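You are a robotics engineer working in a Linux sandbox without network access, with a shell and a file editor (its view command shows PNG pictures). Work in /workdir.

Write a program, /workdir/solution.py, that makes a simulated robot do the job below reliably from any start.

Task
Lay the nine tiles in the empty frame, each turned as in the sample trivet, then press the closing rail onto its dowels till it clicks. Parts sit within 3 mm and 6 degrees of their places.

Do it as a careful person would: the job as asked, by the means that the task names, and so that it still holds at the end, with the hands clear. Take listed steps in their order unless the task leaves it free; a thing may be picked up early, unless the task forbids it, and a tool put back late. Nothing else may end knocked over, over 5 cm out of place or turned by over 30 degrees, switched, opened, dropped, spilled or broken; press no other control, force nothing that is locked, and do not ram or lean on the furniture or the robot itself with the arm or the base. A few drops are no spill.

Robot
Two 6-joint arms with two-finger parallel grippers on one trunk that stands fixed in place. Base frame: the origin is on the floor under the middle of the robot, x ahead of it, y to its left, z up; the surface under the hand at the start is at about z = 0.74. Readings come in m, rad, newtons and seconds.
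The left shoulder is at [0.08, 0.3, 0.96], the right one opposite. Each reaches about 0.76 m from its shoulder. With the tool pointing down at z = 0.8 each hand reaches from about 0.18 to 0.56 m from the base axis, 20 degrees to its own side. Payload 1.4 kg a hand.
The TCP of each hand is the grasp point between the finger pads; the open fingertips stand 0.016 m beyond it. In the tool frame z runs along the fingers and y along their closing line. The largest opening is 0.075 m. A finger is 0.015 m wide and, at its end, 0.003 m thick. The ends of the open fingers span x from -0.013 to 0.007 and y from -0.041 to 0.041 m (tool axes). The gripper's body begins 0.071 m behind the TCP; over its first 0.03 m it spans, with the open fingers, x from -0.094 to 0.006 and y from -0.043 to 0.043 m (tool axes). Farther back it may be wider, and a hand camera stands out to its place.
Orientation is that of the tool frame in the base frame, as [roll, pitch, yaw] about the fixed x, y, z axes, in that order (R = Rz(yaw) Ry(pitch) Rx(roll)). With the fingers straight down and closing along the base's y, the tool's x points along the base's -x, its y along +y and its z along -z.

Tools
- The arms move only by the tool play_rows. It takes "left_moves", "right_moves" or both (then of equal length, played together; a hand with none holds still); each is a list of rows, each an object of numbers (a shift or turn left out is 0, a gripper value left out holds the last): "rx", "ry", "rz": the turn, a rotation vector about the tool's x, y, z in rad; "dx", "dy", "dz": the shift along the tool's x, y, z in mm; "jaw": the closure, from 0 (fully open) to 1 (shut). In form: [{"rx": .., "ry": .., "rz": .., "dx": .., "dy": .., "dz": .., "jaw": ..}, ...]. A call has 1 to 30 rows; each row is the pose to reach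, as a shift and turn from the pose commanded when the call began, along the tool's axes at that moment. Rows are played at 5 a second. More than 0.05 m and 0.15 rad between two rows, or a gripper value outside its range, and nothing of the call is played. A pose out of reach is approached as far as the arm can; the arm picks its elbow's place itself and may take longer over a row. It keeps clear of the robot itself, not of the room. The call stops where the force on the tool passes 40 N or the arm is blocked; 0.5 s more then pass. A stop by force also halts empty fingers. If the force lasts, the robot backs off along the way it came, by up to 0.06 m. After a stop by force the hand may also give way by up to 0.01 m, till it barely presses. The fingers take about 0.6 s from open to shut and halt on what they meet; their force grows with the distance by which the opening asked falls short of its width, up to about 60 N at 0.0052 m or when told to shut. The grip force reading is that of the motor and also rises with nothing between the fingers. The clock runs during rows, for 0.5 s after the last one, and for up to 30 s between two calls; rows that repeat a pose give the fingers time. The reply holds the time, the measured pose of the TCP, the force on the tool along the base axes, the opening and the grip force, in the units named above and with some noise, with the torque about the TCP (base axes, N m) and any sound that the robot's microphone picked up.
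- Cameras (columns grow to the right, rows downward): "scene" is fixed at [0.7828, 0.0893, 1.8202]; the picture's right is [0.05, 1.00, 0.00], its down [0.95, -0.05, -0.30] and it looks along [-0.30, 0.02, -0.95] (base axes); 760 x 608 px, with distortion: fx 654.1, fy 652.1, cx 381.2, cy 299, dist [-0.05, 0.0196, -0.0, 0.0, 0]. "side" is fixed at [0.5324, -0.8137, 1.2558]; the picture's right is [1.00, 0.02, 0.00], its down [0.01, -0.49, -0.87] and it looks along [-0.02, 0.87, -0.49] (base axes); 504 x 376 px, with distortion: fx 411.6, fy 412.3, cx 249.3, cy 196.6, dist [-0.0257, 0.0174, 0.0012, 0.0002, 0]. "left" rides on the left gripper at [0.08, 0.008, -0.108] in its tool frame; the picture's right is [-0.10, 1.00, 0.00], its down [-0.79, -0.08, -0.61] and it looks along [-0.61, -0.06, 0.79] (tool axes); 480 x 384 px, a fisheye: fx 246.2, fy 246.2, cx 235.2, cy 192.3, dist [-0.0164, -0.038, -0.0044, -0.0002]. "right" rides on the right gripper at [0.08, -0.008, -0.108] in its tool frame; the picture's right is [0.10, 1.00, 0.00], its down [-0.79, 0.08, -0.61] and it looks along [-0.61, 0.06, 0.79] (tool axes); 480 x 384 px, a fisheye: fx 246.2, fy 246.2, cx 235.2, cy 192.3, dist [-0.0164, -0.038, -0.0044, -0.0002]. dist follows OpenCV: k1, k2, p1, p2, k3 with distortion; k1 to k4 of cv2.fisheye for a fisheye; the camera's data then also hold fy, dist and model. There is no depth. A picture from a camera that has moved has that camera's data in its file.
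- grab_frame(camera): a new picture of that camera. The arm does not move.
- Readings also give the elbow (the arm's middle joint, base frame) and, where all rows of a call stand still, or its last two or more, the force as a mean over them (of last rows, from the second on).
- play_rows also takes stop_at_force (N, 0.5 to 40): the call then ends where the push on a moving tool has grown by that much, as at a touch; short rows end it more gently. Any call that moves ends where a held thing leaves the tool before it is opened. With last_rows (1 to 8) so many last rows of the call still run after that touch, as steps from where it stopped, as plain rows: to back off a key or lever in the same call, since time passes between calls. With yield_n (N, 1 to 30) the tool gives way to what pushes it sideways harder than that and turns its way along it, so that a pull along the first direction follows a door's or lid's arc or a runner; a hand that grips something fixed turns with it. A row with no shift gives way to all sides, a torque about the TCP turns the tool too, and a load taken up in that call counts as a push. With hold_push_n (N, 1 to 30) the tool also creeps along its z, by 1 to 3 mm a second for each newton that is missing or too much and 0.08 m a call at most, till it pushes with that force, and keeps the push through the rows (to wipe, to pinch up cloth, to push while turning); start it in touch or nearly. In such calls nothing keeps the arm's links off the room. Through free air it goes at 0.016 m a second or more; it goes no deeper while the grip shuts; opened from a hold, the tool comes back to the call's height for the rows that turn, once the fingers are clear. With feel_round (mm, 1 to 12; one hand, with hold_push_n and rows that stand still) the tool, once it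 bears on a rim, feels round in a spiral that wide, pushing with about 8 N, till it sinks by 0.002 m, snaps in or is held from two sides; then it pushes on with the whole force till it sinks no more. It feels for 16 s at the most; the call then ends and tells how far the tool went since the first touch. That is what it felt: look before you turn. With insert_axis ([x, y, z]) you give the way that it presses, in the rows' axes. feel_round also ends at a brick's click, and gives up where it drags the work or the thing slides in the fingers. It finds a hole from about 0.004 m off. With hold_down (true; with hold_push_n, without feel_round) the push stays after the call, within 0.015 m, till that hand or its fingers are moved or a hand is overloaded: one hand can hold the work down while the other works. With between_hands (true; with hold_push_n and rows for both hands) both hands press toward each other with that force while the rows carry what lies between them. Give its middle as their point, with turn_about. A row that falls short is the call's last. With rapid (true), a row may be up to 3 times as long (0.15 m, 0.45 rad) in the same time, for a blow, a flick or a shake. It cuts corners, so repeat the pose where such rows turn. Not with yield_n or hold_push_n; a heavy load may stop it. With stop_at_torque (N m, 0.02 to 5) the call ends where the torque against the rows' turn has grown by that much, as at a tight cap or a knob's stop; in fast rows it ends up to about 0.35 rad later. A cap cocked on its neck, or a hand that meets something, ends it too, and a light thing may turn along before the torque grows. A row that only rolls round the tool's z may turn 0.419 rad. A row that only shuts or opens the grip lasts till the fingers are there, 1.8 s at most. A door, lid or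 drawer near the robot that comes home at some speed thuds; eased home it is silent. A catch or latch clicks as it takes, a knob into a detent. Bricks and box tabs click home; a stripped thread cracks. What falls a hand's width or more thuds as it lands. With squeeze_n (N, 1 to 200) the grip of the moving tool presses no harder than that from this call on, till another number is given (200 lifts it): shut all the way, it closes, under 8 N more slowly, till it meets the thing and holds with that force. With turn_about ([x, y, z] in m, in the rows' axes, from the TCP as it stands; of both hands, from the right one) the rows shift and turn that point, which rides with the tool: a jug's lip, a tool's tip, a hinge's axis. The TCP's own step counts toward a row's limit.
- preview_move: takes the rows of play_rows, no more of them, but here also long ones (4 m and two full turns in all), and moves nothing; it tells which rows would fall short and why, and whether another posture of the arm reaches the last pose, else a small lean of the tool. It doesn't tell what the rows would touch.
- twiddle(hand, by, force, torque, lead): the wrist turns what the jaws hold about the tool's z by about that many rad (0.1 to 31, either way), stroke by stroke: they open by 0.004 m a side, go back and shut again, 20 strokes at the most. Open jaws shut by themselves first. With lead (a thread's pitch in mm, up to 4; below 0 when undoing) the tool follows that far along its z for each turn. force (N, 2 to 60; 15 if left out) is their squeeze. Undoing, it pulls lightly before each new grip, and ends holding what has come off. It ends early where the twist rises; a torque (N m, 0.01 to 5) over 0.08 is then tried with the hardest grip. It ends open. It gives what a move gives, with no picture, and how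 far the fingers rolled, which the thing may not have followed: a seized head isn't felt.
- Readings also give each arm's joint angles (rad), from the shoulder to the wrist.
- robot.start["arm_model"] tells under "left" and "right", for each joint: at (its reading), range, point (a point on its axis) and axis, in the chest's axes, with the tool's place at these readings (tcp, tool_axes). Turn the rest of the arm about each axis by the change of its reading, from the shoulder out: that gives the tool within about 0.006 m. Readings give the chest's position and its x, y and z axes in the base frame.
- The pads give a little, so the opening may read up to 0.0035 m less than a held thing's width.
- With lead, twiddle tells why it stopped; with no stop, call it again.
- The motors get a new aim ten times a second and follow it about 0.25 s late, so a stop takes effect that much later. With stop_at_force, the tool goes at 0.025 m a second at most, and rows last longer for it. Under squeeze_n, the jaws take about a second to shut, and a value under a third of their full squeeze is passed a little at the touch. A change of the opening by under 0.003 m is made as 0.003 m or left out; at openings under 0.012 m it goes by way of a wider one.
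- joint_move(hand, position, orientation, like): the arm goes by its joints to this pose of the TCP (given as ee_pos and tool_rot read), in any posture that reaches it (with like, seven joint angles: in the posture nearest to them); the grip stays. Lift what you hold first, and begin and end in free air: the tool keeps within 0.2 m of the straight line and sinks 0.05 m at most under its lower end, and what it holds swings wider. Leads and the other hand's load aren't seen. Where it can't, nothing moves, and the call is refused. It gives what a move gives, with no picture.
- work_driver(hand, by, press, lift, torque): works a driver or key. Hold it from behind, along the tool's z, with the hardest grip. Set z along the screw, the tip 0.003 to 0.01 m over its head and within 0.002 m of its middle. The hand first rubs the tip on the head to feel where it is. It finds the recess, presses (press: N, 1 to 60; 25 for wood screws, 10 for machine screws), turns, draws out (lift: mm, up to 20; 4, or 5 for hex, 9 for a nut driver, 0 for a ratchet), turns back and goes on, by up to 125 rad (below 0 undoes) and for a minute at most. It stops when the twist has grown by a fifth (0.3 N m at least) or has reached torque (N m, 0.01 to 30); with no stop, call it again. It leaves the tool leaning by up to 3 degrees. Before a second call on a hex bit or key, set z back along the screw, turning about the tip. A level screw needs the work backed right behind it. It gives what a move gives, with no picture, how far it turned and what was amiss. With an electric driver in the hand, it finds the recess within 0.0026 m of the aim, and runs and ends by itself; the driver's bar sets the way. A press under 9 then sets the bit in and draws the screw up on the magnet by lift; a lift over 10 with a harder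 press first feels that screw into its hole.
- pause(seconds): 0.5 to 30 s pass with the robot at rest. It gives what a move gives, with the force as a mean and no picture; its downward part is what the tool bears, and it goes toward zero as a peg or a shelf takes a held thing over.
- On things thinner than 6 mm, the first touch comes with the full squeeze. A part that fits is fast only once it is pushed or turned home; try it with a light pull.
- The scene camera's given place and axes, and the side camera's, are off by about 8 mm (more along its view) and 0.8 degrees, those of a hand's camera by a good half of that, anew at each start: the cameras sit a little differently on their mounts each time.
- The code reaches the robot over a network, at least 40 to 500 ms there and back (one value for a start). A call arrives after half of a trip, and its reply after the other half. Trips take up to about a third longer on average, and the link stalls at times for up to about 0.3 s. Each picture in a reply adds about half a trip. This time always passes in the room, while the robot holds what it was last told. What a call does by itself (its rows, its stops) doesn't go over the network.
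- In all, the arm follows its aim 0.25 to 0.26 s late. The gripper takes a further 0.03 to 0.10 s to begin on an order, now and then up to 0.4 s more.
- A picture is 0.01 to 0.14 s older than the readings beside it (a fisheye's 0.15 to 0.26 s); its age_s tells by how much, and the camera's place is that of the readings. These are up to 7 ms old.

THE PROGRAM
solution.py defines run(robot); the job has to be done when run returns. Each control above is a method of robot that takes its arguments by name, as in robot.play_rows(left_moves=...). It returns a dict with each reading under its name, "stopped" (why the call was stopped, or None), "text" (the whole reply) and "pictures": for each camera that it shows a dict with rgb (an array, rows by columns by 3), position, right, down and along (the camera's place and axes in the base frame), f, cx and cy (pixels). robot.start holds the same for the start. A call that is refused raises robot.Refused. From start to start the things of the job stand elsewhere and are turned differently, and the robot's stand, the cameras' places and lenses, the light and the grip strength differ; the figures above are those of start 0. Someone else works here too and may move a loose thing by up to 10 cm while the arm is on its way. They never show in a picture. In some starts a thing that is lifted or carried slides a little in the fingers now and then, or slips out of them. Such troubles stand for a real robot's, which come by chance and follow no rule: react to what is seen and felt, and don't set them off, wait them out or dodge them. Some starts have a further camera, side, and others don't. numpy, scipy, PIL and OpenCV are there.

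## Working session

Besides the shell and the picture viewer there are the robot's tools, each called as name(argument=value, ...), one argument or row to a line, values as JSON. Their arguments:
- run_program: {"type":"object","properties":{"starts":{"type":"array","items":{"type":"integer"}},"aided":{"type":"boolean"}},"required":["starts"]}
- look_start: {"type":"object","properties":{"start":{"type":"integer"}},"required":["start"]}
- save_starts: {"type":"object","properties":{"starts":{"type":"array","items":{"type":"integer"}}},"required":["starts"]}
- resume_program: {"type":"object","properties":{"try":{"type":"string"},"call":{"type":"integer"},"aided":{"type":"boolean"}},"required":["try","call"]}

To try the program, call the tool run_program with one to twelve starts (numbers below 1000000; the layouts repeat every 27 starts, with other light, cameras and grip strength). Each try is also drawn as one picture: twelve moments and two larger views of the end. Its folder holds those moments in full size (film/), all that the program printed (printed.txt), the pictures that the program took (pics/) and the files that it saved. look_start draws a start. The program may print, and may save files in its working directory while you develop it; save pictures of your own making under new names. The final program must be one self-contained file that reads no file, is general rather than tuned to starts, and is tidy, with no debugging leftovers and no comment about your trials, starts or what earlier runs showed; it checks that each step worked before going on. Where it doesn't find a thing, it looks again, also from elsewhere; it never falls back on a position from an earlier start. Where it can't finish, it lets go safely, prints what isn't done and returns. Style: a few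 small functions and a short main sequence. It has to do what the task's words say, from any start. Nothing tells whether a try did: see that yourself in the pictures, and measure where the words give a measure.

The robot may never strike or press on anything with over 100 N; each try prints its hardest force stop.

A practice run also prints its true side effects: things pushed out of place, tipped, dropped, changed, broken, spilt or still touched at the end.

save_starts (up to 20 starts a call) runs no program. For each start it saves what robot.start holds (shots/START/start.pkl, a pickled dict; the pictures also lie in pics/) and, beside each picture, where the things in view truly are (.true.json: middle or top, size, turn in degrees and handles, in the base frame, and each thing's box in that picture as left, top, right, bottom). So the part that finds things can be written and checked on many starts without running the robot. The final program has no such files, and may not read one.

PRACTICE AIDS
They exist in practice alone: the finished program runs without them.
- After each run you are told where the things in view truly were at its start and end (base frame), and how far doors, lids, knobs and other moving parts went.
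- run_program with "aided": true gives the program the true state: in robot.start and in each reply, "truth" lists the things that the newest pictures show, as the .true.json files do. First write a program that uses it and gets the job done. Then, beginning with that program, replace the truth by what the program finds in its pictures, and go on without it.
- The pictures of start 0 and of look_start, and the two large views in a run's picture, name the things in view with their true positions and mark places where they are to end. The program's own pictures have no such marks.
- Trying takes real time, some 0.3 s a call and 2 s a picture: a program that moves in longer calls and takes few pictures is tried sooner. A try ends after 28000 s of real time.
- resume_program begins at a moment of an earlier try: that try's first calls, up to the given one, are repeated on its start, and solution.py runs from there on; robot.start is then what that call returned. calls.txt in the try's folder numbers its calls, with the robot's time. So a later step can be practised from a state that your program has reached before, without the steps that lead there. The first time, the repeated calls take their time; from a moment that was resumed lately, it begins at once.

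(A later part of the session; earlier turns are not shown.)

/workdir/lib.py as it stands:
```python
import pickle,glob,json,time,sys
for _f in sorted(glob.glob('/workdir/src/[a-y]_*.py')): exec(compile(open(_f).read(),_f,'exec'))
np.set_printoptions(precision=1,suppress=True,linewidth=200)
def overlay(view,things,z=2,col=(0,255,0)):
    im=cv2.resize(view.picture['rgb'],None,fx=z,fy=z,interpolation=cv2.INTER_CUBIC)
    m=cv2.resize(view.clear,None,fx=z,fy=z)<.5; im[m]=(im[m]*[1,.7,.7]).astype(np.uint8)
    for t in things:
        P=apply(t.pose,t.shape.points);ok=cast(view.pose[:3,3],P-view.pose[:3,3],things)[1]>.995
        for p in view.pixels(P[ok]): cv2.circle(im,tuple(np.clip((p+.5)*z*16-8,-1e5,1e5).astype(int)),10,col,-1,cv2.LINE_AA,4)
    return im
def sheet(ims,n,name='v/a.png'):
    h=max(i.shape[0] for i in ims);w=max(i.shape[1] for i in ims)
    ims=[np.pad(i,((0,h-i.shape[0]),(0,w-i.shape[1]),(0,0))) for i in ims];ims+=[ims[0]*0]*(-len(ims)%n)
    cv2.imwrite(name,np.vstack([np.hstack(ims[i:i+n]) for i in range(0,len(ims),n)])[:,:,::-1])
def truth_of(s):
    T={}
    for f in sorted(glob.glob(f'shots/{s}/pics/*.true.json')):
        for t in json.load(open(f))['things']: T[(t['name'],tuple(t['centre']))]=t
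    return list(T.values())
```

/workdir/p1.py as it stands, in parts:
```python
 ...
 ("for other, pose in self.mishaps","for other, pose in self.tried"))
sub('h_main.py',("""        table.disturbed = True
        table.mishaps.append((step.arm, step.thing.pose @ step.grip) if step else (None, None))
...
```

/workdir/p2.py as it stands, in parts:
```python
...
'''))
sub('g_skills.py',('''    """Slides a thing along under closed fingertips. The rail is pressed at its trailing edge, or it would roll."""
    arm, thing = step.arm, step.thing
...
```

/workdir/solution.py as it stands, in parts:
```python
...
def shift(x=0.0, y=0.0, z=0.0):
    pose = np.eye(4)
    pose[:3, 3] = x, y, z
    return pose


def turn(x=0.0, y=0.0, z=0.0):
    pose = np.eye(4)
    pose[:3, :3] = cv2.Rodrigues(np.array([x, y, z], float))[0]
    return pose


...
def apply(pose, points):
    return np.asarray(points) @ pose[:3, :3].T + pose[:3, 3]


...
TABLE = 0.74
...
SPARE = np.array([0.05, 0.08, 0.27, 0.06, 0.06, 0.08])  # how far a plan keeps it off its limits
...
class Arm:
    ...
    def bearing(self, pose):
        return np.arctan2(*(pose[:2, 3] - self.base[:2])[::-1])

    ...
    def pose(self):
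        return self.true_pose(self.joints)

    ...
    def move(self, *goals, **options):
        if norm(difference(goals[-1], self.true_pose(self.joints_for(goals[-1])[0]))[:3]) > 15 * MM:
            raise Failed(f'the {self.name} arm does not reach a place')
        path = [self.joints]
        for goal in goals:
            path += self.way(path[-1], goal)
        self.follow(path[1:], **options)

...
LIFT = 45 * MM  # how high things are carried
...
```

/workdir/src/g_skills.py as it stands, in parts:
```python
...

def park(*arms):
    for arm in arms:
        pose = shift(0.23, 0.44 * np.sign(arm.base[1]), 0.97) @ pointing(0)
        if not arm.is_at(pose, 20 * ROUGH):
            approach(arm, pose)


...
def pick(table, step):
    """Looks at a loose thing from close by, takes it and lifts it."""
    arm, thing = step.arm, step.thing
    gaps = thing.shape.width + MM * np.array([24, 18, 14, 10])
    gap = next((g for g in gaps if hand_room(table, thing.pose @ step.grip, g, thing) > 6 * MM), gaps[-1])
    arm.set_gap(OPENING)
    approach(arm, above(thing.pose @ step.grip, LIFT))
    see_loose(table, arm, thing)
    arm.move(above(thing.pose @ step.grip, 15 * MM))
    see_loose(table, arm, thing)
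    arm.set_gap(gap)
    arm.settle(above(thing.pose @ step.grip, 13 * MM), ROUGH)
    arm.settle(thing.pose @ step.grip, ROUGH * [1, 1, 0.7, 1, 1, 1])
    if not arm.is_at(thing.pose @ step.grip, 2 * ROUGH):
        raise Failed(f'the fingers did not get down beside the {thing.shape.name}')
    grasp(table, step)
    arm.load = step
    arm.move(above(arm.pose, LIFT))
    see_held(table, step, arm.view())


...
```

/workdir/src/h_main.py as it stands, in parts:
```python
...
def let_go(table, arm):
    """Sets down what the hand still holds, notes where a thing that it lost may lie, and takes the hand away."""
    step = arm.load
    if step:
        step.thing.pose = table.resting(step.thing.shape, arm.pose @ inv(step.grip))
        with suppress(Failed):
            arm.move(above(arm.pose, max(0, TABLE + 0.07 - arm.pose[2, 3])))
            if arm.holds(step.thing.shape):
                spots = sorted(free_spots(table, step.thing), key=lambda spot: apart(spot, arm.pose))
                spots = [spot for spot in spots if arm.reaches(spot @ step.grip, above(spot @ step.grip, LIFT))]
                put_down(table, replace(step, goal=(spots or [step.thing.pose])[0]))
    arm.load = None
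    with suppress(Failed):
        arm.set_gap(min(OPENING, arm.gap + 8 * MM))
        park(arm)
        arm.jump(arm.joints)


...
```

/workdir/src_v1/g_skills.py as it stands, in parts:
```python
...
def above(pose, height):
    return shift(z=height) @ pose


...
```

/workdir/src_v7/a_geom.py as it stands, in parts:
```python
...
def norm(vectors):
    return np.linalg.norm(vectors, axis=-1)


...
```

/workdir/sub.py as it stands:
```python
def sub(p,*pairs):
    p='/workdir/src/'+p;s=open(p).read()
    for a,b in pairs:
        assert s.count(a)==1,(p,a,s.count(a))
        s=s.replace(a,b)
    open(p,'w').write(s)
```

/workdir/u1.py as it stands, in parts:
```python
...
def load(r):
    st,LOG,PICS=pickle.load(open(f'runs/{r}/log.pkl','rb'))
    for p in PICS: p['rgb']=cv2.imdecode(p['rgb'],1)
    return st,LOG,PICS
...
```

```bash
cd /workdir && cat u1.py | head -20; cat > t50.py <<'EOF'
exec(open('u1.py').read())
import glob
rows=[]
for f in sorted(glob.glob('runs/02[345]_*/log.pkl')):
    st,LOG,PICS=pickle.load(open(f,'rb'))
    for e in LOG:
        if e[0]=='call':
            d=e[3]
            for h in('left','right'):
                el=d[h+'_joint angles'][3]
                if el<0.85: rows.append((f.split('/')[1],e[1],h,el,np.linalg.norm(d[h+'_wrist_force']),d[h+'_finger_gap'],d['stopped']))
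a=np.array([(r[3],r[4]) for r in rows])
for lo in np.arange(0.4,0.85,0.05):
    m=(a[:,0]>=lo)&(a[:,0]<lo+0.05)
    if m.any(): print('%.2f'%lo,m.sum(),'F med %.1f max %.1f'%(np.median(a[m,1]),a[m,1].max()))
for r in rows:
    if r[3]<0.62: print(r)
EOF
python3 t50.py
```

```text
exec(open('lib.py').read())
def load(r):
    st,LOG,PICS=pickle.load(open(f'runs/{r}/log.pkl','rb'))
    for p in PICS: p['rgb']=cv2.imdecode(p['rgb'],1)
    return st,LOG,PICS
SH={s.name:s for s in TILES+[RAIL,FRAME]}
def un(l): return [Thing(SH[n],p) for n,p in l]
def view_of(e,PICS):
    v=View(PICS[e[1]],e[2].copy());v.clear=np.unpackbits(e[3])[:v.clear.size].reshape(v.clear.shape).astype(np.float32);return v
def six(T): return '[%.1f %.1f %.1f | %.1f %.1f %.1f]'%tuple(twist(T)/[MM,MM,MM,DEG,DEG,DEG])
def flat(T): return '(%.1f %.1f %.1f y%.1f t%.1f)'%(*T[:3,3]/MM,yaw_of(T)/DEG,tilt_of(T)/DEG)
0.45 3 F med 4.9 max 8.5
0.50 4 F med 7.5 max 11.2
0.55 19 F med 5.3 max 12.3
0.60 18 F med 7.1 max 14.5
0.65 40 F med 3.6 max 14.9
0.70 132 F med 4.0 max 11.9
0.75 158 F med 3.0 max 12.4
0.80 187 F med 3.0 max 12.4
('023_start100', 44, 'right', 0.562, np.float64(2.3086792761230392), 0.0581, None)
('024_start54', 321, 'left', 0.607, np.float64(9.4451045520947), 0.075, None)
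('024_start54', 322, 'left', 0.602, np.float64(6.021627686929839), 0.075, None)
('024_start54', 323, 'left', 0.599, np.float64(3.5142566781611158), 0.075, None)
('024_start54', 324, 'left', 0.581, np.float64(1.2206555615733703), 0.049, None)
('024_start54', 325, 'left', 0.51, np.float64(5.522680508593631), 0.049, None)
('024_start55', 596, 'right', 0.522, np.float64(9.396807968666806), 0.0164, None)
('024_start61', 393, 'left', 0.592, np.float64(12.308127396155761), 0.0489, None)
('025_start100', 102, 'left', 0.613, np.float64(6.97065276713738), 0.0491, None)
('025_start100', 105, 'left', 0.59, np.float64(1.5231546211727816), 0.0644, None)
('025_start100', 296, 'right', 0.56, np.float64(1.7804493814764857), 0.0581, None)
('025_start100', 370, 'left', 0.534, np.float64(5.123475382979799), 0.0491, None)
('025_start100', 372, 'left', 0.478, np.float64(4.893873721296862), 0.0491, None)
('025_start100', 374, 'left', 0.578, np.float64(2.073644135332772), 0.0491, None)
('025_start100', 375, 'left', 0.567, np.float64(9.600520819205592), 0.0491, None)
('025_start100', 376, 'left', 0.557, np.float64(0.8544003745317532), 0.0491, None)
('025_start100', 378, 'left', 0.56, np.float64(0.24494897427831783), 0.0581, None)
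('025_start100', 379, 'left', 0.485, np.float64(4.532107677449864), 0.0581, None)
('025_start103', 448, 'right', 0.614, np.float64(5.1000000000000005), 0.0, None)
('025_start103', 449, 'right', 0.614, np.float64(1.2328828005937953), 0.0081, None)
('025_start84', 602, 'left', 0.473, np.float64(8.5), 0.016, None)
('025_start84', 604, 'left', 0.609, np.float64(7.29657453878188), 0.016, None)
('025_start84', 606, 'left', 0.564, np.float64(6.862943974709396), 0.016, None)
('025_start98', 651, 'right', 0.607, np.float64(10.534229919647665), 0.0409, None)
('025_start98', 652, 'right', 0.581, np.float64(5.2554733373883655), 0.0409, None)
('025_start98', 653, 'right', 0.593, np.float64(10.290286682109492), 0.0409, None)
('025_start98', 654, 'right', 0.578, np.float64(7.728518616138541), 0.0409, None)
('025_start98', 655, 'right', 0.595, np.float64(7.6459139414461115), 0.0409, None)
('025_start98', 656, 'right', 0.593, np.float64(8.240145629781066), 0.0409, None)
('025_start98', 658, 'right', 0.616, np.float64(11.140466776576284), 0.0409, None)
('025_start98', 660, 'right', 0.59, np.float64(8.62670273047588), 0.0158, None)
('025_start98', 661, 'right', 0.553, np.float64(10.96540012949824), 0.0162, 'stopped in row 6 (right hand): the force on the tool passed its limit at 40 N (the readings are from after the stop); the commanded pose is now the measured one')
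('025_start98', 662, 'right', 0.569, np.float64(3.6249137920783716), 0.0164, 'stopped in row 5 (right hand): the force on the tool passed its limit at 40 N (the readings are from after the stop); the commanded pose is now the measured one')
('025_start98', 663, 'right', 0.539, np.float64(11.236992480196825), 0.0241, None)
```

```bash
cd /workdir && rm -rf src_v8 && cp -r src src_v8 && cat > e60.py <<'EOF'
from sub import sub
sub('g_skills.py',
('''def park(*arms):
''','''def lift(arm, height):
    """Raises the hand. A nearly straight arm also draws it in, since there its friction reads as a great force."""
    inward = 0.4 * height * (arm.joints[2] < arm.limits[0, 2] + SPARE[2])
    arm.move(shift(*apply(turn(z=arm.bearing(arm.pose)), (-inward, 0, height))) @ arm.pose)


def park(*arms):
'''),
('''    arm.load = step
    arm.move(above(arm.pose, LIFT))
''','''    arm.load = step
    lift(arm, LIFT)
'''))
sub('h_main.py',
('''            arm.move(above(arm.pose, max(0, TABLE + 0.07 - arm.pose[2, 3])))
''','''            lift(arm, max(0, TABLE + 0.07 - arm.pose[2, 3]))
'''))
EOF
python3 e60.py && diff -r src src_v8; ./build.sh solution.py src/z_dev.py && python3 -c "import ast;ast.parse(open('solution.py').read())" && awk 'length>120{print FILENAME": "FNR}' src/[a-y]_*.py; for l in 0 1 2 3 4 5 6 7 8 9 10 11; do echo -n "$((108+l)) "; done
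```

```text
diff -r src/g_skills.py src_v8/g_skills.py
170,175d169
< def lift(arm, height):
<     """Raises the hand. A nearly straight arm also draws it in, since there its friction reads as a great force."""
<     inward = 0.4 * height * (arm.joints[2] < arm.limits[0, 2] + SPARE[2])
<     arm.move(shift(*apply(turn(z=arm.bearing(arm.pose)), (-inward, 0, height))) @ arm.pose)
< 
< 
224c218
<     lift(arm, LIFT)
---
>     arm.move(above(arm.pose, LIFT))
diff -r src/h_main.py src_v8/h_main.py
80c80
<             lift(arm, max(0, TABLE + 0.07 - arm.pose[2, 3]))
---
>             arm.move(above(arm.pose, max(0, TABLE + 0.07 - arm.pose[2, 3])))
108 109 110 111 112 113 114 115 116 117 118 119 
```

run_program(
  starts=[108,109,110,111,112,113,114,115,116,117,118,119],
  aided=false,
)

```text
start 108: the program ran to its end; ended at 889 s after 526 calls; force stops 0; side effects: none; picture: runs/030_start108/film.png
truly, at the start (base frame, m): green tile middle [0.595, 0.2, 0.745], turned 62.0 degrees; yellow tile middle [0.4, -0.259, 0.745], turned 96.0 degrees; blue tile middle [0.496, 0.371, 0.745], turned 152.0 degrees; yellow tile middle [0.555, -0.345, 0.745], turned 155.0 degrees; blue tile middle [0.532, -0.124, 0.745], turned -177.0 degrees; yellow tile middle [0.701, 0.374, 0.745], turned 39.0 degrees; blue tile middle [0.467, 0.477, 0.745], turned 137.0 degrees; yellow tile middle [0.244, 0.308, 0.745], turned -162.0 degrees; blue tile middle [0.502, 0.237, 0.745], turned -29.0 degrees; closing rail middle [0.356, -0.124, 0.745], turned 150.0 degrees; empty trivet frame middle [0.48, 0.05, 0.75], turned -90.0 degrees
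truly, at the end (base frame, m): green tile middle [0.481, 0.049, 0.756], turned 89.0 degrees; yellow tile middle [0.481, -0.001, 0.756], turned -180.0 degrees; blue tile middle [0.43, -0.002, 0.756], turned 180.0 degrees; yellow tile middle [0.481, 0.101, 0.756], turned 0.0 degrees; blue tile middle [0.531, -0.001, 0.756], turned -90.0 degrees; yellow tile middle [0.431, 0.049, 0.756], turned 89.0 degrees; blue tile middle [0.431, 0.101, 0.756], turned 90.0 degrees; yellow tile middle [0.531, 0.051, 0.756], turned -90.0 degrees; blue tile middle [0.531, 0.101, 0.756], turned 0.0 degrees; closing rail middle [0.395, 0.05, 0.757], turned -90.0 degrees
7.6  0.7  0.3  8.4] [8.4 7.6]
  850    gap asked 47.0 got 47.0 F 0.1
  852 STATE at call 511
  852    SEAT [-0. -0.  2. -0. -0.  2.] [2. 2.]
  852 MAP frame (477.9 28.3 750.0 y0.5 t0.0) missing [0, 0, 0, 0] call 511
  852 STEP press_rail left frame (477.9 28.3 750.0 y0.5 t0.0) lean 0 -> None 
  867     p157 frame ag 0.95 [0.1 -0.5 0.2 | 0.1 0.1 -0.1]
  867     p157 rail ag 0.82 [0.6 0.1 -0.6 | -1.2 0.2 0.0]
  867    SEAT [0.6 0.2 1.  0.6 0.1 1.7] [1.8 1.2]
  867    SEAT [ 0.   0.4  1.8  0.  -0.5  1. ] [1.1 1.8]
  867    SEAT [ 0.   0.4  1.8  0.  -0.5  1. ] [1.1 1.8]
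  867    rail (-85.0 0.0 12.4 y90.3 t0.3) off 1.8
  875    TEXT 518 ['heard: snap']
  878     p158 frame ag 0.93 [-0.6 1.1 1.3 | -0.1 0.2 0.0]
  878     p158 rail ag 0.53 [-0.5 -0.1 -1.3 | 0.5 -0.3 -0.0]
  878    SEAT [-0.5  0.3  1.  -0.5 -0.6 -0.8] [1.1 1.1]
  878    SEAT [-0.  -0.   0.2 -0.  -0.1  0.1] [0.1 0.2]
  878    SEAT [-0.  -0.   0.2 -0.  -0.1  0.1] [0.1 0.2]
  878    rail (-85.0 -0.0 11.1 y90.0 t0.0) off 0.2

start 109: the program ran to its end; ended at 1062 s after 500 calls; force stops 0; side effects: none; picture: runs/030_start109/film.png
truly, at the start (base frame, m): green tile middle [0.244, -0.068, 0.745], turned 156.0 degrees; yellow tile middle [0.632, -0.288, 0.745], turned 169.0 degrees; blue tile middle [0.47, 0.06, 0.745], turned -169.0 degrees; yellow tile middle [0.52, -0.419, 0.745], turned -115.0 degrees; blue tile middle [0.507, -0.311, 0.745], turned -123.0 degrees; yellow tile middle [0.633, -0.029, 0.745], turned -53.0 degrees; blue tile middle [0.622, 0.108, 0.745], turned 108.0 degrees; yellow tile middle [0.54, 0.188, 0.745], turned -130.0 degrees; blue tile middle [0.384, 0.242, 0.745], turned -179.0 degrees; closing rail middle [0.523, -0.544, 0.745], turned 139.0 degrees; empty trivet frame middle [0.48, -0.15, 0.75], turned -90.0 degrees
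truly, at the end (base frame, m): green tile middle [0.482, -0.15, 0.756], turned -90.0 degrees; yellow tile middle [0.482, -0.202, 0.756], turned -180.0 degrees; blue tile middle [0.532, -0.099, 0.756], turned 0.0 degrees; yellow tile middle [0.482, -0.099, 0.756], turned 0.0 degrees; blue tile middle [0.532, -0.202, 0.756], turned -90.0 degrees; yellow tile middle [0.532, -0.15, 0.756], turned -90.0 degrees; blue tile middle [0.432, -0.099, 0.756], turned 90.0 degrees; yellow tile middle [0.432, -0.151, 0.756], turned 90.0 degrees; blue tile middle [0.431, -0.202, 0.756], turned -180.0 degrees; closing rail middle [0.396, -0.151, 0.757], turned -90.0 degrees; empty trivet frame middle [0.48, -0.151, 0.75], turned -90.0 degrees
4.1] [4.2 4.2]
 1024    gap asked 47.0 got 46.7 F 0.2
 1026 STATE at call 486
 1026    SEAT [ 0. -0.  2.  0. -0.  2.] [2. 2.]
 1026 MAP frame (487.3 -149.6 750.0 y0.4 t0.0) missing [0, 0, 0, 0] call 486
 1026 STEP press_rail right frame (487.3 -149.6 750.0 y0.4 t0.0) lean 0 -> None 
 1036     p152 frame ag 0.92 [1.5 -3.5 -0.2 | 0.3 -0.0 -0.2]
 1036     p152 rail ag 0.78 [0.9 -0.0 -0.5 | -0.1 0.9 -0.2]
 1036    SEAT [ 0.9 -0.3  0.2  0.9  0.3  2.9] [3.  0.9]
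 1036    SEAT [ 0.   0.3  1.5  0.  -0.4  1.4] [1.4 1.5]
 1036    SEAT [ 0.   0.3  1.5  0.  -0.4  1.4] [1.4 1.5]
 1036    rail (-84.9 0.0 12.4 y90.2 t0.0) off 1.5
 1045    TEXT 492 ['heard: snap']
 1048     p153 frame ag 0.88 [-0.6 0.6 1.2 | -0.2 -0.1 0.1]
 1048     p153 rail ag 0.51 [-0.8 -0.3 -1.4 | 0.8 -0.5 0.1]
 1048    SEAT [-0.8  0.2  0.9 -0.8 -0.9 -0.8] [1.4 1.2]
 1048    SEAT [-0.  -0.   0.  -0.  -0.3  0.5] [0.6 0. ]
 1048    SEAT [-0.  -0.   0.  -0.  -0.3  0.5] [0.6 0. ]
 1048    rail (-84.8 -0.0 11.2 y90.1 t0.2) off 0.6

start 110: the program ran to its end; ended at 1090 s after 615 calls; force stops 0; side effects: none; picture: runs/030_start110/film.png
truly, at the start (base frame, m): green tile middle [0.644, 0.102, 0.745], turned -78.0 degrees; yellow tile middle [0.568, -0.455, 0.745], turned -162.0 degrees; blue tile middle [0.423, 0.252, 0.745], turned 108.0 degrees; yellow tile middle [0.509, -0.211, 0.745], turned 170.0 degrees; blue tile middle [0.494, -0.35, 0.745], turned -109.0 degrees; yellow tile middle [0.425, 0.377, 0.745], turned 157.0 degrees; blue tile middle [0.252, 0.069, 0.745], turned -157.0 degrees; yellow tile middle [0.381, 0.135, 0.745], turned -58.0 degrees; blue tile middle [0.515, 0.295, 0.745], turned -61.0 degrees; closing rail middle [0.255, -0.209, 0.745], turned 134.0 degrees; empty trivet frame middle [0.48, -0.05, 0.75], turned -90.0 degrees
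truly, at the end (base frame, m): green tile middle [0.482, -0.049, 0.756], turned -90.0 degrees; yellow tile middle [0.482, 0.001, 0.756], turned 0.0 degrees; blue tile middle [0.432, -0.102, 0.756], turned 180.0 degrees; yellow tile middle [0.482, -0.102, 0.756], turned 180.0 degrees; blue tile middle [0.532, 0.001, 0.756], turned 0.0 degrees; yellow tile middle [0.431, -0.05, 0.756], turned 89.0 degrees; blue tile middle [0.432, 0.001, 0.756], turned 90.0 degrees; yellow tile middle [0.532, -0.05, 0.756], turned -90.0 degrees; blue tile middle [0.532, -0.102, 0.756], turned -90.0 degrees; closing rail middle [0.396, -0.05, 0.757], turned -90.0 degrees
.7  4.1] [4.2 5. ]
 1056    gap asked 47.0 got 46.8 F 0.0
 1058 STATE at call 602
 1058    SEAT [ 0. -0.  2.  0. -0.  2.] [2. 2.]
 1058 MAP frame (478.8 -40.2 750.0 y0.6 t0.0) missing [0, 0, 0, 0] call 602
 1058 STEP press_rail right frame (478.8 -40.2 750.0 y0.6 t0.0) lean 0 -> None 
 1066     p172 frame ag 0.91 [2.6 -5.1 -1.6 | -0.2 -0.1 -0.4]
 1066     p172 rail ag 0.75 [0.2 -0.1 -0.1 | 1.2 0.2 0.1]
 1066    SEAT [ 0.2  0.1  1.5  0.2 -0.2  2.2] [2.2 1.6]
 1066    SEAT [ 0.   0.2  1.6  0.  -0.5  1.3] [1.4 1.6]
 1066    SEAT [ 0.   0.2  1.6  0.  -0.5  1.3] [1.4 1.6]
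 1066    rail (-84.9 0.0 12.5 y90.2 t0.1) off 1.6
 1075    TEXT 607 ['heard: snap']
 1077     p173 frame ag 0.88 [-1.6 1.3 1.0 | -0.0 -0.1 0.3]
 1077     p173 rail ag 0.56 [-1.3 1.5 2.7 | -0.3 1.3 -0.5]
 1077    SEAT [-1.4  1.   2.4 -1.3  1.8  5.9] [6.3 2.9]
 1077    SEAT [-0.  -0.   0.1 -0.  -0.5  0.3] [0.6 0.1]
 1077    SEAT [-0.  -0.   0.1 -0.  -0.5  0.3] [0.6 0.1]
 1077    rail (-84.8 -0.0 11.2 y90.2 t0.1) off 0.6

start 111: the program ran to its end; ended at 804 s after 458 calls; force stops 0; side effects: none; picture: runs/030_start111/film.png
truly, at the start (base frame, m): green tile middle [0.348, 0.351, 0.745], turned -50.0 degrees; yellow tile middle [0.315, -0.195, 0.745], turned 127.0 degrees; blue tile middle [0.43, 0.101, 0.745], turned -22.0 degrees; yellow tile middle [0.446, -0.414, 0.745], turned 113.0 degrees; blue tile middle [0.667, -0.271, 0.745], turned -74.0 degrees; yellow tile middle [0.262, -0.054, 0.745], turned 92.0 degrees; blue tile middle [0.447, 0.304, 0.745], turned -157.0 degrees; yellow tile middle [0.31, 0.064, 0.745], turned -68.0 degrees; blue tile middle [0.519, 0.146, 0.745], turned 52.0 degrees; closing rail middle [0.465, -0.21, 0.745], turned 156.0 degrees; empty trivet frame middle [0.48, -0.05, 0.75], turned -90.0 degrees
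truly, at the end (base frame, m): green tile middle [0.482, -0.05, 0.756], turned -90.0 degrees; yellow tile middle [0.482, -0.101, 0.756], turned -180.0 degrees; blue tile middle [0.532, 0.002, 0.756], turned 0.0 degrees; yellow tile middle [0.431, -0.051, 0.756], turned 90.0 degrees; blue tile middle [0.532, -0.1, 0.756], turned -90.0 degrees; yellow tile middle [0.482, 0.002, 0.756], turned 0.0 degrees; blue tile middle [0.432, -0.101, 0.756], turned -180.0 degrees; yellow tile middle [0.532, -0.049, 0.756], turned -90.0 degrees; blue tile middle [0.432, 0.002, 0.756], turned 90.0 degrees; closing rail middle [0.396, -0.05, 0.757], turned -90.0 degrees
  0.4  8.2] [8.2 7.7]
  769    gap asked 47.0 got 47.0 F 0.1
  771 STATE at call 444
  771    SEAT [0. 0. 2. 0. 0. 2.] [2. 2.]
  771 MAP frame (470.4 -37.2 750.0 y-0.0 t0.0) missing [0, 0, 0, 0] call 444
  771 STEP press_rail right frame (470.4 -37.2 750.0 y-0.0 t0.0) lean 0 -> None 
  779     p144 frame ag 0.93 [0.8 -2.0 -0.7 | -0.2 0.4 -0.0]
  779     p144 rail ag 0.85 [0.9 0.0 -0.5 | -0.8 0.8 -0.5]
  779    SEAT [ 0.9 -0.7  0.4  1.   0.7  2.7] [2.9 1.2]
  779    SEAT [ 0.  -0.1  1.8  0.  -0.1  1.2] [1.2 1.8]
  779    SEAT [ 0.  -0.1  1.8  0.  -0.1  1.2] [1.2 1.8]
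  779    rail (-84.9 0.0 12.5 y90.0 t0.2) off 1.8
  789    TEXT 450 ['heard: snap']
  792     p145 frame ag 0.88 [-0.5 -0.5 1.2 | 0.0 0.1 0.0]
  792     p145 rail ag 0.51 [-0.2 -0.1 -1.4 | -0.1 0.1 -0.1]
  792    SEAT [-0.2 -0.4  0.2 -0.2 -0.  -0.1] [0.3 0.5]
  792    SEAT [-0.  -0.5  0.  -0.   0.1  0.2] [0.3 0.5]
  792    SEAT [-0.  -0.5  0.  -0.   0.1  0.2] [0.3 0.5]
  792    rail (-84.8 -0.0 11.1 y89.8 t0.1) off 0.5

start 112: the program ran to its end; ended at 1003 s after 568 calls; force stops 0; side effects: none; picture: runs/030_start112/film.png
truly, at the start (base frame, m): green tile middle [0.491, 0.353, 0.745], turned -96.0 degrees; yellow tile middle [0.632, -0.176, 0.745], turned -105.0 degrees; blue tile middle [0.577, 0.329, 0.745], turned -153.0 degrees; yellow tile middle [0.65, -0.368, 0.745], turned -109.0 degrees; blue tile middle [0.514, -0.23, 0.745], turned 80.0 degrees; yellow tile middle [0.308, 0.162, 0.745], turned 110.0 degrees; blue tile middle [0.565, 0.117, 0.745], turned 172.0 degrees; yellow tile middle [0.292, 0.304, 0.745], turned 10.0 degrees; blue tile middle [0.438, 0.198, 0.745], turned 133.0 degrees; closing rail middle [0.361, -0.244, 0.745], turned 23.0 degrees; empty trivet frame middle [0.48, -0.05, 0.75], turned -90.0 degrees
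truly, at the end (base frame, m): green tile middle [0.482, -0.052, 0.756], turned -90.0 degrees; yellow tile middle [0.532, -0.051, 0.756], turned -90.0 degrees; blue tile middle [0.532, -0.102, 0.756], turned -90.0 degrees; yellow tile middle [0.432, -0.051, 0.756], turned 90.0 degrees; blue tile middle [0.532, 0.0, 0.756], turned 0.0 degrees; yellow tile middle [0.482, 0.0, 0.756], turned 0.0 degrees; blue tile middle [0.432, -0.102, 0.756], turned 180.0 degrees; yellow tile middle [0.482, -0.102, 0.756], turned 180.0 degrees; blue tile middle [0.431, 0.0, 0.756], turned 90.0 degrees; closing rail middle [0.396, -0.051, 0.757], turned 90.0 degrees
  6.2] [6.2 7. ]
  968    gap asked 47.0 got 46.8 F 0.1
  970 STATE at call 555
  970    SEAT [ 0. -0.  2.  0. -0.  2.] [2. 2.]
  970 MAP frame (506.9 -50.3 750.0 y0.7 t0.0) missing [0, 0, 0, 0] call 555
  970 STEP press_rail right frame (506.9 -50.3 750.0 y0.7 t0.0) lean 0 -> None 
  979     p158 frame ag 0.91 [1.5 -2.5 -0.9 | 0.4 0.1 -0.0]
  979     p158 rail ag 0.69 [-0.8 -0.0 -0.7 | 0.4 -0.7 0.4]
  979    SEAT [-0.8  0.6  2.3 -0.8 -0.7  0.3] [1.1 2.5]
  979    SEAT [-0.   0.1  1.2 -0.  -0.   1.5] [1.5 1.2]
  979    SEAT [-0.   0.1  1.2 -0.  -0.   1.5] [1.5 1.2]
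  979    rail (-85.0 -0.0 12.3 y90.1 t0.1) off 1.5
  988    TEXT 560 ['heard: snap']
  990     p159 frame ag 0.88 [-0.0 -1.0 0.7 | -0.3 0.0 -0.2]
  990     p159 rail ag 0.48 [0.3 -0.1 -1.3 | -0.2 0.3 -0.1]
  990    SEAT [ 0.3 -0.1 -0.6  0.3 -0.1  0.7] [0.8 0.7]
  990    SEAT [-0.   0.1 -0.1  0.  -0.3  0.2] [0.4 0.2]
  990    SEAT [-0.   0.1 -0.1  0.  -0.3  0.2] [0.4 0.2]
  990    rail (-84.9 0.0 11.1 y90.2 t0.1) off 0.4

start 113: the program ran to its end; ended at 1075 s after 624 calls; force stops 0; side effects: none; picture: runs/030_start113/film.png
truly, at the start (base frame, m): green tile middle [0.427, 0.053, 0.745], turned -33.0 degrees; yellow tile middle [0.681, -0.244, 0.745], turned -164.0 degrees; blue tile middle [0.547, 0.166, 0.745], turned -4.0 degrees; yellow tile middle [0.695, -0.358, 0.745], turned 162.0 degrees; blue tile middle [0.564, -0.386, 0.745], turned 56.0 degrees; yellow tile middle [0.399, 0.306, 0.745], turned -172.0 degrees; blue tile middle [0.577, 0.292, 0.745], turned -7.0 degrees; yellow tile middle [0.319, 0.098, 0.745], turned -147.0 degrees; blue tile middle [0.586, 0.09, 0.745], turned -119.0 degrees; closing rail middle [0.379, -0.377, 0.745], turned 73.0 degrees; empty trivet frame middle [0.53, -0.1, 0.75], turned -90.0 degrees
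truly, at the end (base frame, m): green tile middle [0.531, -0.1, 0.756], turned 1.0 degrees; yellow tile middle [0.532, -0.151, 0.756], turned 180.0 degrees; blue tile middle [0.582, -0.151, 0.756], turned -90.0 degrees; yellow tile middle [0.481, -0.101, 0.756], turned 91.0 degrees; blue tile middle [0.582, -0.049, 0.756], turned 0.0 degrees; yellow tile middle [0.532, -0.049, 0.756], turned 0.0 degrees; blue tile middle [0.482, -0.049, 0.756], turned 90.0 degrees; yellow tile middle [0.582, -0.1, 0.756], turned -90.0 degrees; blue tile middle [0.481, -0.151, 0.756], turned 180.0 degrees; closing rail middle [0.446, -0.1, 0.757], turned 90.0 degrees
0.2  0.8  7.3] [7.4 6.8]
 1041    gap asked 47.0 got 47.0 F 0.0
 1042 STATE at call 609
 1042    SEAT [0. 0. 2. 0. 0. 2.] [2. 2.]
 1042 MAP frame (523.3 -102.2 750.0 y0.1 t0.0) missing [0, 0, 0, 0] call 609
 1042 STEP press_rail right frame (523.3 -102.2 750.0 y0.1 t0.0) lean 0 -> None 
 1050     p178 frame ag 0.94 [1.9 -5.4 -0.2 | 0.2 0.3 -0.3]
 1050     p178 rail ag 0.76 [-0.9 -0.1 -0.4 | -0.0 -0.7 0.3]
 1050    SEAT [-0.9  0.4  2.6 -0.9 -0.6  0.5] [1.2 2.8]
 1050    SEAT [-0.  -0.3  1.1 -0.  -0.   1.7] [1.7 1.1]
 1050    SEAT [-0.  -0.3  1.1 -0.  -0.   1.7] [1.7 1.1]
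 1050    rail (-84.8 -0.0 12.4 y89.9 t0.2) off 1.7
 1061    TEXT 616 ['heard: snap']
 1064     p179 frame ag 0.93 [-0.4 0.3 0.1 | 0.1 0.3 0.2]
 1064     p179 rail ag 0.49 [0.3 0.0 -1.3 | -0.2 0.0 0.0]
 1064    SEAT [ 0.3 -0.2 -0.3  0.3 -0.   0.4] [0.5 0.5]
 1064    SEAT [ 0.  -0.   0.2  0.  -0.2  0. ] [0.2 0.2]
 1064    SEAT [ 0.  -0.   0.2  0.  -0.2  0. ] [0.2 0.2]
 1064    rail (-84.9 0.0 11.1 y90.1 t0.1) off 0.2

start 114: the program ran to its end; ended at 953 s after 526 calls; force stops 0; side effects: none; picture: runs/030_start114/film.png
truly, at the start (base frame, m): green tile middle [0.435, 0.292, 0.745], turned -1.0 degrees; yellow tile middle [0.466, -0.404, 0.745], turned 6.0 degrees; blue tile middle [0.471, 0.165, 0.745], turned -167.0 degrees; yellow tile middle [0.295, -0.179, 0.745], turned 145.0 degrees; blue tile middle [0.633, -0.352, 0.745], turned -35.0 degrees; yellow tile middle [0.312, 0.042, 0.745], turned -54.0 degrees; blue tile middle [0.461, 0.094, 0.745], turned -177.0 degrees; yellow tile middle [0.269, 0.252, 0.745], turned 19.0 degrees; blue tile middle [0.631, 0.186, 0.745], turned -67.0 degrees; closing rail middle [0.471, -0.276, 0.745], turned -158.0 degrees; empty trivet frame middle [0.48, -0.05, 0.75], turned -90.0 degrees
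truly, at the end (base frame, m): green tile middle [0.481, -0.05, 0.756], turned 1.0 degrees; yellow tile middle [0.482, 0.001, 0.756], turned 0.0 degrees; blue tile middle [0.431, -0.102, 0.756], turned -180.0 degrees; yellow tile middle [0.431, -0.051, 0.756], turned 92.0 degrees; blue tile middle [0.532, 0.001, 0.756], turned 0.0 degrees; yellow tile middle [0.532, -0.052, 0.756], turned -90.0 degrees; blue tile middle [0.532, -0.102, 0.756], turned -90.0 degrees; yellow tile middle [0.482, -0.102, 0.756], turned -180.0 degrees; blue tile middle [0.431, 0.001, 0.756], turned 90.0 degrees; closing rail middle [0.396, -0.051, 0.757], turned -90.0 degrees
.4  0.1  8.5] [8.5 7.5]
  918    gap asked 47.0 got 47.2 F 0.0
  920 STATE at call 512
  920    SEAT [0. 0. 2. 0. 0. 2.] [2. 2.]
  920 MAP frame (479.8 -26.9 750.0 y-0.1 t0.0) missing [0, 0, 0, 0] call 512
  920 STEP press_rail right frame (479.8 -26.9 750.0 y-0.1 t0.0) lean 0 -> None 
  928     p159 frame ag 0.93 [2.3 -1.6 -0.8 | 0.4 0.0 -0.2]
  928     p159 rail ag 0.77 [1.4 0.1 -0.3 | -0.7 1.3 -0.4]
  928    SEAT [ 1.3 -0.5 -0.1  1.4  0.7  3.6] [4.  1.4]
  928    SEAT [ 0.   0.2  1.6  0.  -0.4  1.3] [1.4 1.6]
  928    SEAT [ 0.   0.2  1.6  0.  -0.4  1.3] [1.4 1.6]
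  928    rail (-84.9 0.0 12.4 y90.2 t0.1) off 1.6
  938    TEXT 518 ['heard: snap']
  941     p160 frame ag 0.92 [0.0 -1.1 1.0 | -0.3 0.1 0.0]
  941     p160 rail ag 0.49 [-0.6 0.0 -1.3 | 0.1 -0.4 -0.1]
  941    SEAT [-0.6  0.1  0.8 -0.6 -0.2 -0.5] [0.8 1. ]
  941    SEAT [-0.  -0.1  0.1 -0.  -0.   0.5] [0.5 0.2]
  941    SEAT [-0.  -0.1  0.1 -0.  -0.   0.5] [0.5 0.2]
  941    rail (-84.9 -0.0 11.3 y90.0 t0.1) off 0.5

start 115: the program ran to its end; ended at 891 s after 453 calls; force stops 0; side effects: none; picture: runs/030_start115/film.png
truly, at the start (base frame, m): green tile middle [0.419, 0.018, 0.745], turned 94.0 degrees; yellow tile middle [0.6, -0.357, 0.745], turned 142.0 degrees; blue tile middle [0.368, 0.212, 0.745], turned -65.0 degrees; yellow tile middle [0.491, -0.535, 0.745], turned 36.0 degrees; blue tile middle [0.317, -0.165, 0.745], turned 68.0 degrees; yellow tile middle [0.374, 0.102, 0.745], turned -176.0 degrees; blue tile middle [0.581, -0.005, 0.745], turned 4.0 degrees; yellow tile middle [0.629, -0.086, 0.745], turned -7.0 degrees; blue tile middle [0.611, 0.14, 0.745], turned -175.0 degrees; closing rail middle [0.38, -0.297, 0.745], turned -18.0 degrees; empty trivet frame middle [0.48, -0.15, 0.75], turned -90.0 degrees
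truly, at the end (base frame, m): green tile middle [0.482, -0.151, 0.756], turned 90.0 degrees; yellow tile middle [0.532, -0.149, 0.756], turned -90.0 degrees; blue tile middle [0.532, -0.201, 0.756], turned -90.0 degrees; yellow tile middle [0.432, -0.149, 0.756], turned 90.0 degrees; blue tile middle [0.532, -0.099, 0.756], turned 0.0 degrees; yellow tile middle [0.481, -0.202, 0.756], turned 180.0 degrees; blue tile middle [0.431, -0.201, 0.756], turned 180.0 degrees; yellow tile middle [0.482, -0.099, 0.756], turned 0.0 degrees; blue tile middle [0.431, -0.099, 0.756], turned 90.0 degrees; closing rail middle [0.396, -0.15, 0.757], turned -90.0 degrees; empty trivet frame middle [0.48, -0.15, 0.75], turned -90.0 degrees
 6.4 0.2 1.1 6.4] [6.5 6.5]
  855    gap asked 47.0 got 46.7 F 0.1
  857 STATE at call 439
  857    SEAT [0. 0. 2. 0. 0. 2.] [2. 2.]
  857 MAP frame (462.3 -136.3 750.0 y0.0 t0.0) missing [0, 0, 0, 0] call 439
  857 STEP press_rail right frame (462.3 -136.3 750.0 y0.0 t0.0) lean 0 -> None 
  866     p133 frame ag 0.94 [2.2 2.3 0.8 | 0.3 -0.3 -0.0]
  866     p133 rail ag 0.79 [1.2 0.2 -0.3 | 0.2 1.3 -0.5]
  866    SEAT [ 1.2 -0.5 -0.2  1.2  0.9  3.6] [3.9 1.3]
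  866    SEAT [ 0.   0.3  1.5  0.  -0.   1.4] [1.4 1.5]
  866    SEAT [ 0.   0.3  1.5  0.  -0.   1.4] [1.4 1.5]
  866    rail (-85.1 0.0 12.5 y90.1 t0.0) off 1.5
  875    TEXT 445 ['heard: snap']
  878     p134 frame ag 0.90 [-0.7 0.9 0.6 | -0.1 0.1 0.1]
  878     p134 rail ag 0.51 [-1.0 1.5 2.8 | 0.0 1.6 -0.8]
  878    SEAT [-1.1  0.7  1.9 -1.   2.7  6.6] [7.2 2.3]
  878    SEAT [-0.  -0.1  0.1 -0.   0.   0.2] [0.2 0.1]
  878    SEAT [-0.  -0.1  0.1 -0.   0.   0.2] [0.2 0.1]
  878    rail (-85.0 -0.0 11.1 y90.0 t0.0) off 0.2

start 116: the program ran to its end; ended at 1205 s after 685 calls; force stops 0; side effects: none; picture: runs/030_start116/film.png
truly, at the start (base frame, m): green tile middle [0.692, 0.211, 0.745], turned 176.0 degrees; yellow tile middle [0.606, -0.186, 0.745], turned 106.0 degrees; blue tile middle [0.451, 0.433, 0.745], turned 89.0 degrees; yellow tile middle [0.498, -0.337, 0.745], turned 11.0 degrees; blue tile middle [0.495, -0.158, 0.745], turned 146.0 degrees; yellow tile middle [0.249, 0.18, 0.745], turned -43.0 degrees; blue tile middle [0.51, 0.143, 0.745], turned 8.0 degrees; yellow tile middle [0.372, 0.177, 0.745], turned 108.0 degrees; blue tile middle [0.33, 0.325, 0.745], turned 48.0 degrees; closing rail middle [0.308, -0.23, 0.745], turned 144.0 degrees; empty trivet frame middle [0.48, 0.0, 0.75], turned -90.0 degrees
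truly, at the end (base frame, m): green tile middle [0.482, -0.001, 0.756], turned -180.0 degrees; yellow tile middle [0.482, 0.051, 0.756], turned 0.0 degrees; blue tile middle [0.433, -0.052, 0.756], turned -180.0 degrees; yellow tile middle [0.532, 0.0, 0.756], turned -90.0 degrees; blue tile middle [0.533, -0.051, 0.756], turned -90.0 degrees; yellow tile middle [0.432, 0.0, 0.756], turned 90.0 degrees; blue tile middle [0.532, 0.051, 0.756], turned 0.0 degrees; yellow tile middle [0.483, -0.052, 0.756], turned -180.0 degrees; blue tile middle [0.431, 0.051, 0.756], turned 90.0 degrees; closing rail middle [0.396, -0.001, 0.757], turned -90.0 degrees
0.9 0.6 0.0 | 0.1 0.1 0.1]
 1166     p183 rail ag 0.82 [0.3 0.0 -0.4 | -0.9 0.3 0.0]
 1166    SEAT [ 0.3  0.1  1.2  0.3 -0.   2.1] [2.1 1.2]
 1166    SEAT [ 0.   0.2  1.6  0.  -0.3  1.6] [1.6 1.6]
 1166    SEAT [ 0.   0.2  1.6  0.  -0.3  1.6] [1.6 1.6]
 1166    rail (-84.9 0.0 12.6 y90.2 t0.0) off 1.6
 1178     p184 frame ag 0.91 [-0.8 -0.6 0.6 | 0.1 -0.0 -0.3]
 1178     p184 rail ag 0.68 [0.1 0.4 -0.3 | -0.1 -0.0 -0.1]
 1178    SEAT [0.1 0.4 1.2 0.1 0.2 1.3] [1.3 1.3]
 1178    SEAT [0.  0.4 1.3 0.  0.1 1.2] [1.2 1.4]
 1178    SEAT [0.  0.4 1.3 0.  0.1 1.2] [1.2 1.4]
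 1178    rail (-85.3 0.0 12.2 y90.1 t0.0) off 1.4
 1189    TEXT 676 ['heard: snap']
 1191     p185 frame ag 0.91 [0.2 0.3 -0.1 | -0.1 0.0 0.0]
 1191     p185 rail ag 0.52 [-0.9 -0.4 -1.1 | 0.0 -0.7 0.2]
 1191    SEAT [-0.9  0.4  1.2 -0.8 -0.6 -1. ] [1.4 1.6]
 1191    SEAT [-0.  -0.2 -0.  -0.   0.1  0.2] [0.2 0.2]
 1191    SEAT [-0.  -0.2 -0.  -0.   0.1  0.2] [0.2 0.2]
 1191    rail (-84.9 -0.0 11.1 y89.9 t0.1) off 0.2

start 117: the program ran to its end; ended at 1024 s after 492 calls; force stops 0; side effects: none; picture: runs/030_start117/film.png
truly, at the start (base frame, m): green tile middle [0.632, 0.067, 0.745], turned -138.0 degrees; yellow tile middle [0.607, -0.203, 0.745], turned -124.0 degrees; blue tile middle [0.522, 0.131, 0.745], turned -91.0 degrees; yellow tile middle [0.55, -0.397, 0.745], turned 130.0 degrees; blue tile middle [0.552, -0.309, 0.745], turned -83.0 degrees; yellow tile middle [0.614, 0.17, 0.745], turned 70.0 degrees; blue tile middle [0.411, 0.364, 0.745], turned -111.0 degrees; yellow tile middle [0.445, 0.123, 0.745], turned -170.0 degrees; blue tile middle [0.227, 0.104, 0.745], turned 95.0 degrees; closing rail middle [0.36, -0.2, 0.745], turned 163.0 degrees; empty trivet frame middle [0.48, -0.05, 0.75], turned -90.0 degrees
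truly, at the end (base frame, m): green tile middle [0.482, -0.049, 0.756], turned -90.0 degrees; yellow tile middle [0.481, -0.101, 0.756], turned -180.0 degrees; blue tile middle [0.532, 0.001, 0.756], turned 0.0 degrees; yellow tile middle [0.432, -0.051, 0.756], turned 90.0 degrees; blue tile middle [0.532, -0.101, 0.756], turned -90.0 degrees; yellow tile middle [0.482, 0.001, 0.756], turned 0.0 degrees; blue tile middle [0.431, -0.101, 0.756], turned 180.0 degrees; yellow tile middle [0.532, -0.049, 0.756], turned -90.0 degrees; blue tile middle [0.432, 0.001, 0.756], turned 90.0 degrees; closing rail middle [0.396, -0.05, 0.757], turned -90.0 degrees
5. ] [5.  6.3]
  988    gap asked 47.0 got 47.1 F 0.1
  990 STATE at call 479
  990    SEAT [ 0. -0.  2.  0. -0.  2.] [2. 2.]
  990 MAP frame (481.8 -51.7 750.0 y-0.1 t0.0) missing [0, 0, 0, 0] call 479
  990 STEP press_rail right frame (481.8 -51.7 750.0 y-0.1 t0.0) lean 0 -> None 
  999     p146 frame ag 0.94 [2.4 -2.9 -0.6 | 0.3 -0.3 -0.2]
  999     p146 rail ag 0.65 [1.2 -0.0 -0.4 | 0.6 1.1 -0.3]
  999    SEAT [ 1.2 -0.5 -0.1  1.3  0.5  3.3] [3.5 1.3]
  999    SEAT [ 0.   0.4  1.7  0.  -0.2  1.3] [1.3 1.7]
  999    SEAT [ 0.   0.4  1.7  0.  -0.2  1.3] [1.3 1.7]
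  999    rail (-85.1 0.0 12.5 y90.2 t0.1) off 1.7
 1008    TEXT 484 ['heard: snap']
 1011     p147 frame ag 0.92 [-0.3 -1.4 0.9 | -0.1 0.1 -0.1]
 1011     p147 rail ag 0.47 [0.1 -0.4 -1.6 | -0.1 0.3 -0.1]
 1011    SEAT [ 0.1 -0.2 -0.3  0.1 -0.4  0.2] [0.4 0.4]
 1011    SEAT [-0.  -0.1 -0.1 -0.  -0.4  0.1] [0.4 0.2]
 1011    SEAT [-0.  -0.1 -0.1 -0.  -0.4  0.1] [0.4 0.2]
 1011    rail (-84.7 -0.0 11.0 y90.1 t0.1) off 0.4

start 118: the program ran to its end; ended at 1101 s after 521 calls; force stops 0; side effects: none; picture: runs/030_start118/film.png
truly, at the start (base frame, m): green tile middle [0.417, 0.207, 0.745], turned 86.0 degrees; yellow tile middle [0.379, -0.384, 0.745], turned -170.0 degrees; blue tile middle [0.654, 0.054, 0.745], turned 115.0 degrees; yellow tile middle [0.634, -0.345, 0.745], turned -22.0 degrees; blue tile middle [0.491, -0.385, 0.745], turned -163.0 degrees; yellow tile middle [0.576, 0.179, 0.745], turned 113.0 degrees; blue tile middle [0.635, -0.11, 0.745], turned -95.0 degrees; yellow tile middle [0.283, 0.033, 0.745], turned 104.0 degrees; blue tile middle [0.454, 0.026, 0.745], turned -148.0 degrees; closing rail middle [0.402, -0.291, 0.745], turned 165.0 degrees; empty trivet frame middle [0.48, -0.15, 0.75], turned -90.0 degrees
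truly, at the end (base frame, m): green tile middle [0.482, -0.15, 0.756], turned -90.0 degrees; yellow tile middle [0.532, -0.151, 0.756], turned -90.0 degrees; blue tile middle [0.532, -0.099, 0.756], turned 0.0 degrees; yellow tile middle [0.481, -0.201, 0.756], turned 180.0 degrees; blue tile middle [0.531, -0.201, 0.756], turned -90.0 degrees; yellow tile middle [0.432, -0.15, 0.756], turned 90.0 degrees; blue tile middle [0.431, -0.098, 0.756], turned 90.0 degrees; yellow tile middle [0.482, -0.099, 0.756], turned 0.0 degrees; blue tile middle [0.431, -0.201, 0.756], turned 180.0 degrees; closing rail middle [0.396, -0.15, 0.757], turned 90.0 degrees; empty trivet frame middle [0.48, -0.15, 0.75], turned -90.0 degrees
 0.5 0.2 7.2] [7.2 5.1]
 1065    gap asked 47.0 got 46.9 F 0.0
 1067 STATE at call 507
 1067    SEAT [ 0. -0.  2.  0. -0.  2.] [2. 2.]
 1067 MAP frame (455.9 -147.7 750.0 y0.1 t0.0) missing [0, 0, 0, 0] call 507
 1067 STEP press_rail right frame (455.9 -147.7 750.0 y0.1 t0.0) lean 0 -> None 
 1076     p160 frame ag 0.92 [3.1 1.1 0.7 | -0.1 -0.4 -0.1]
 1076     p160 rail ag 0.74 [0.1 0.1 -0.4 | -0.2 0.0 0.0]
 1076    SEAT [0.1 0.1 1.6 0.1 0.1 1.7] [1.7 1.6]
 1076    SEAT [ 0.   0.1  1.6  0.  -0.   1.5] [1.5 1.6]
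 1076    SEAT [ 0.   0.1  1.6  0.  -0.   1.5] [1.5 1.6]
 1076    rail (-85.0 0.0 12.6 y90.0 t0.1) off 1.6
 1086    TEXT 513 ['heard: snap']
 1089     p161 frame ag 0.91 [-0.7 0.6 0.3 | -0.0 0.1 -0.0]
 1089     p161 rail ag 0.51 [-0.9 -0.2 -1.6 | 0.0 -0.7 0.3]
 1089    SEAT [-0.9  0.3  1.1 -0.9 -0.6 -1.1] [1.5 1.4]
 1089    SEAT [-0.  -0.1 -0.  -0.   0.   0.4] [0.4 0.1]
 1089    SEAT [-0.  -0.1 -0.  -0.   0.   0.4] [0.4 0.1]
 1089    rail (-84.9 -0.0 11.2 y89.9 t0.1) off 0.4

start 119: the program ran to its end; ended at 795 s after 497 calls; force stops 0; side effects: none; picture: runs/030_start119/film.png
truly, at the start (base frame, m): green tile middle [0.611, 0.089, 0.745], turned -139.0 degrees; yellow tile middle [0.658, -0.304, 0.745], turned 135.0 degrees; blue tile middle [0.388, -0.019, 0.745], turned -179.0 degrees; yellow tile middle [0.45, -0.32, 0.745], turned -104.0 degrees; blue tile middle [0.657, -0.394, 0.745], turned 80.0 degrees; yellow tile middle [0.524, 0.217, 0.745], turned -41.0 degrees; blue tile middle [0.455, 0.132, 0.745], turned -93.0 degrees; yellow tile middle [0.545, 0.309, 0.745], turned -89.0 degrees; blue tile middle [0.287, 0.166, 0.745], turned 76.0 degrees; closing rail middle [0.575, -0.38, 0.745], turned 99.0 degrees
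truly, at the end (base frame, m): green tile middle [0.531, -0.101, 0.756], turned -90.0 degrees; yellow tile middle [0.53, -0.152, 0.756], turned -180.0 degrees; blue tile middle [0.48, -0.152, 0.756], turned -180.0 degrees; yellow tile middle [0.581, -0.102, 0.756], turned -90.0 degrees; blue tile middle [0.48, -0.05, 0.756], turned 90.0 degrees; yellow tile middle [0.531, -0.05, 0.756], turned 0.0 degrees; blue tile middle [0.581, -0.152, 0.756], turned -90.0 degrees; yellow tile middle [0.48, -0.101, 0.756], turned 90.0 degrees; blue tile middle [0.581, -0.049, 0.756], turned 0.0 degrees; closing rail middle [0.445, -0.101, 0.757], turned 90.0 degrees
  6.8] [6.9 6.7]
  763    gap asked 47.0 got 46.8 F 0.1
  765 STATE at call 484
  765    SEAT [ 0. -0.  2.  0. -0.  2.] [2. 2.]
  765 MAP frame (529.9 -97.4 750.0 y-0.4 t0.0) missing [0, 0, 0, 0] call 484
  765 STEP press_rail right frame (529.9 -97.4 750.0 y-0.4 t0.0) lean 0 -> None 
  773     p152 frame ag 0.91 [1.7 -2.6 -0.3 | 0.2 0.3 -0.3]
  773     p152 rail ag 0.78 [-0.2 -0.1 -0.6 | 0.4 -0.2 -0.1]
  773    SEAT [-0.2 -0.3  1.7 -0.2  0.1  1.2] [1.2 1.7]
  773    SEAT [-0.  -0.3  1.4 -0.   0.2  1.4] [1.4 1.5]
  773    SEAT [-0.  -0.3  1.4 -0.   0.2  1.4] [1.4 1.5]
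  773    rail (-84.9 -0.0 12.4 y89.8 t0.0) off 1.5
  781    TEXT 489 ['heard: snap']
  783     p153 frame ag 0.87 [-1.1 2.0 1.2 | -0.2 0.1 0.2]
  783     p153 rail ag 0.49 [-0.8 -0.2 -1.5 | 0.7 -0.4 0.2]
  783    SEAT [-0.8 -0.2  0.6 -0.8 -0.2 -0.7] [1. 1.]
  783    SEAT [-0.  -0.4 -0.3 -0.   0.3  0.7] [0.8 0.5]
  783    SEAT [-0.  -0.4 -0.3 -0.   0.3  0.7] [0.8 0.5]
  783    rail (-84.9 -0.0 11.2 y89.8 t0.3) off 0.8
```

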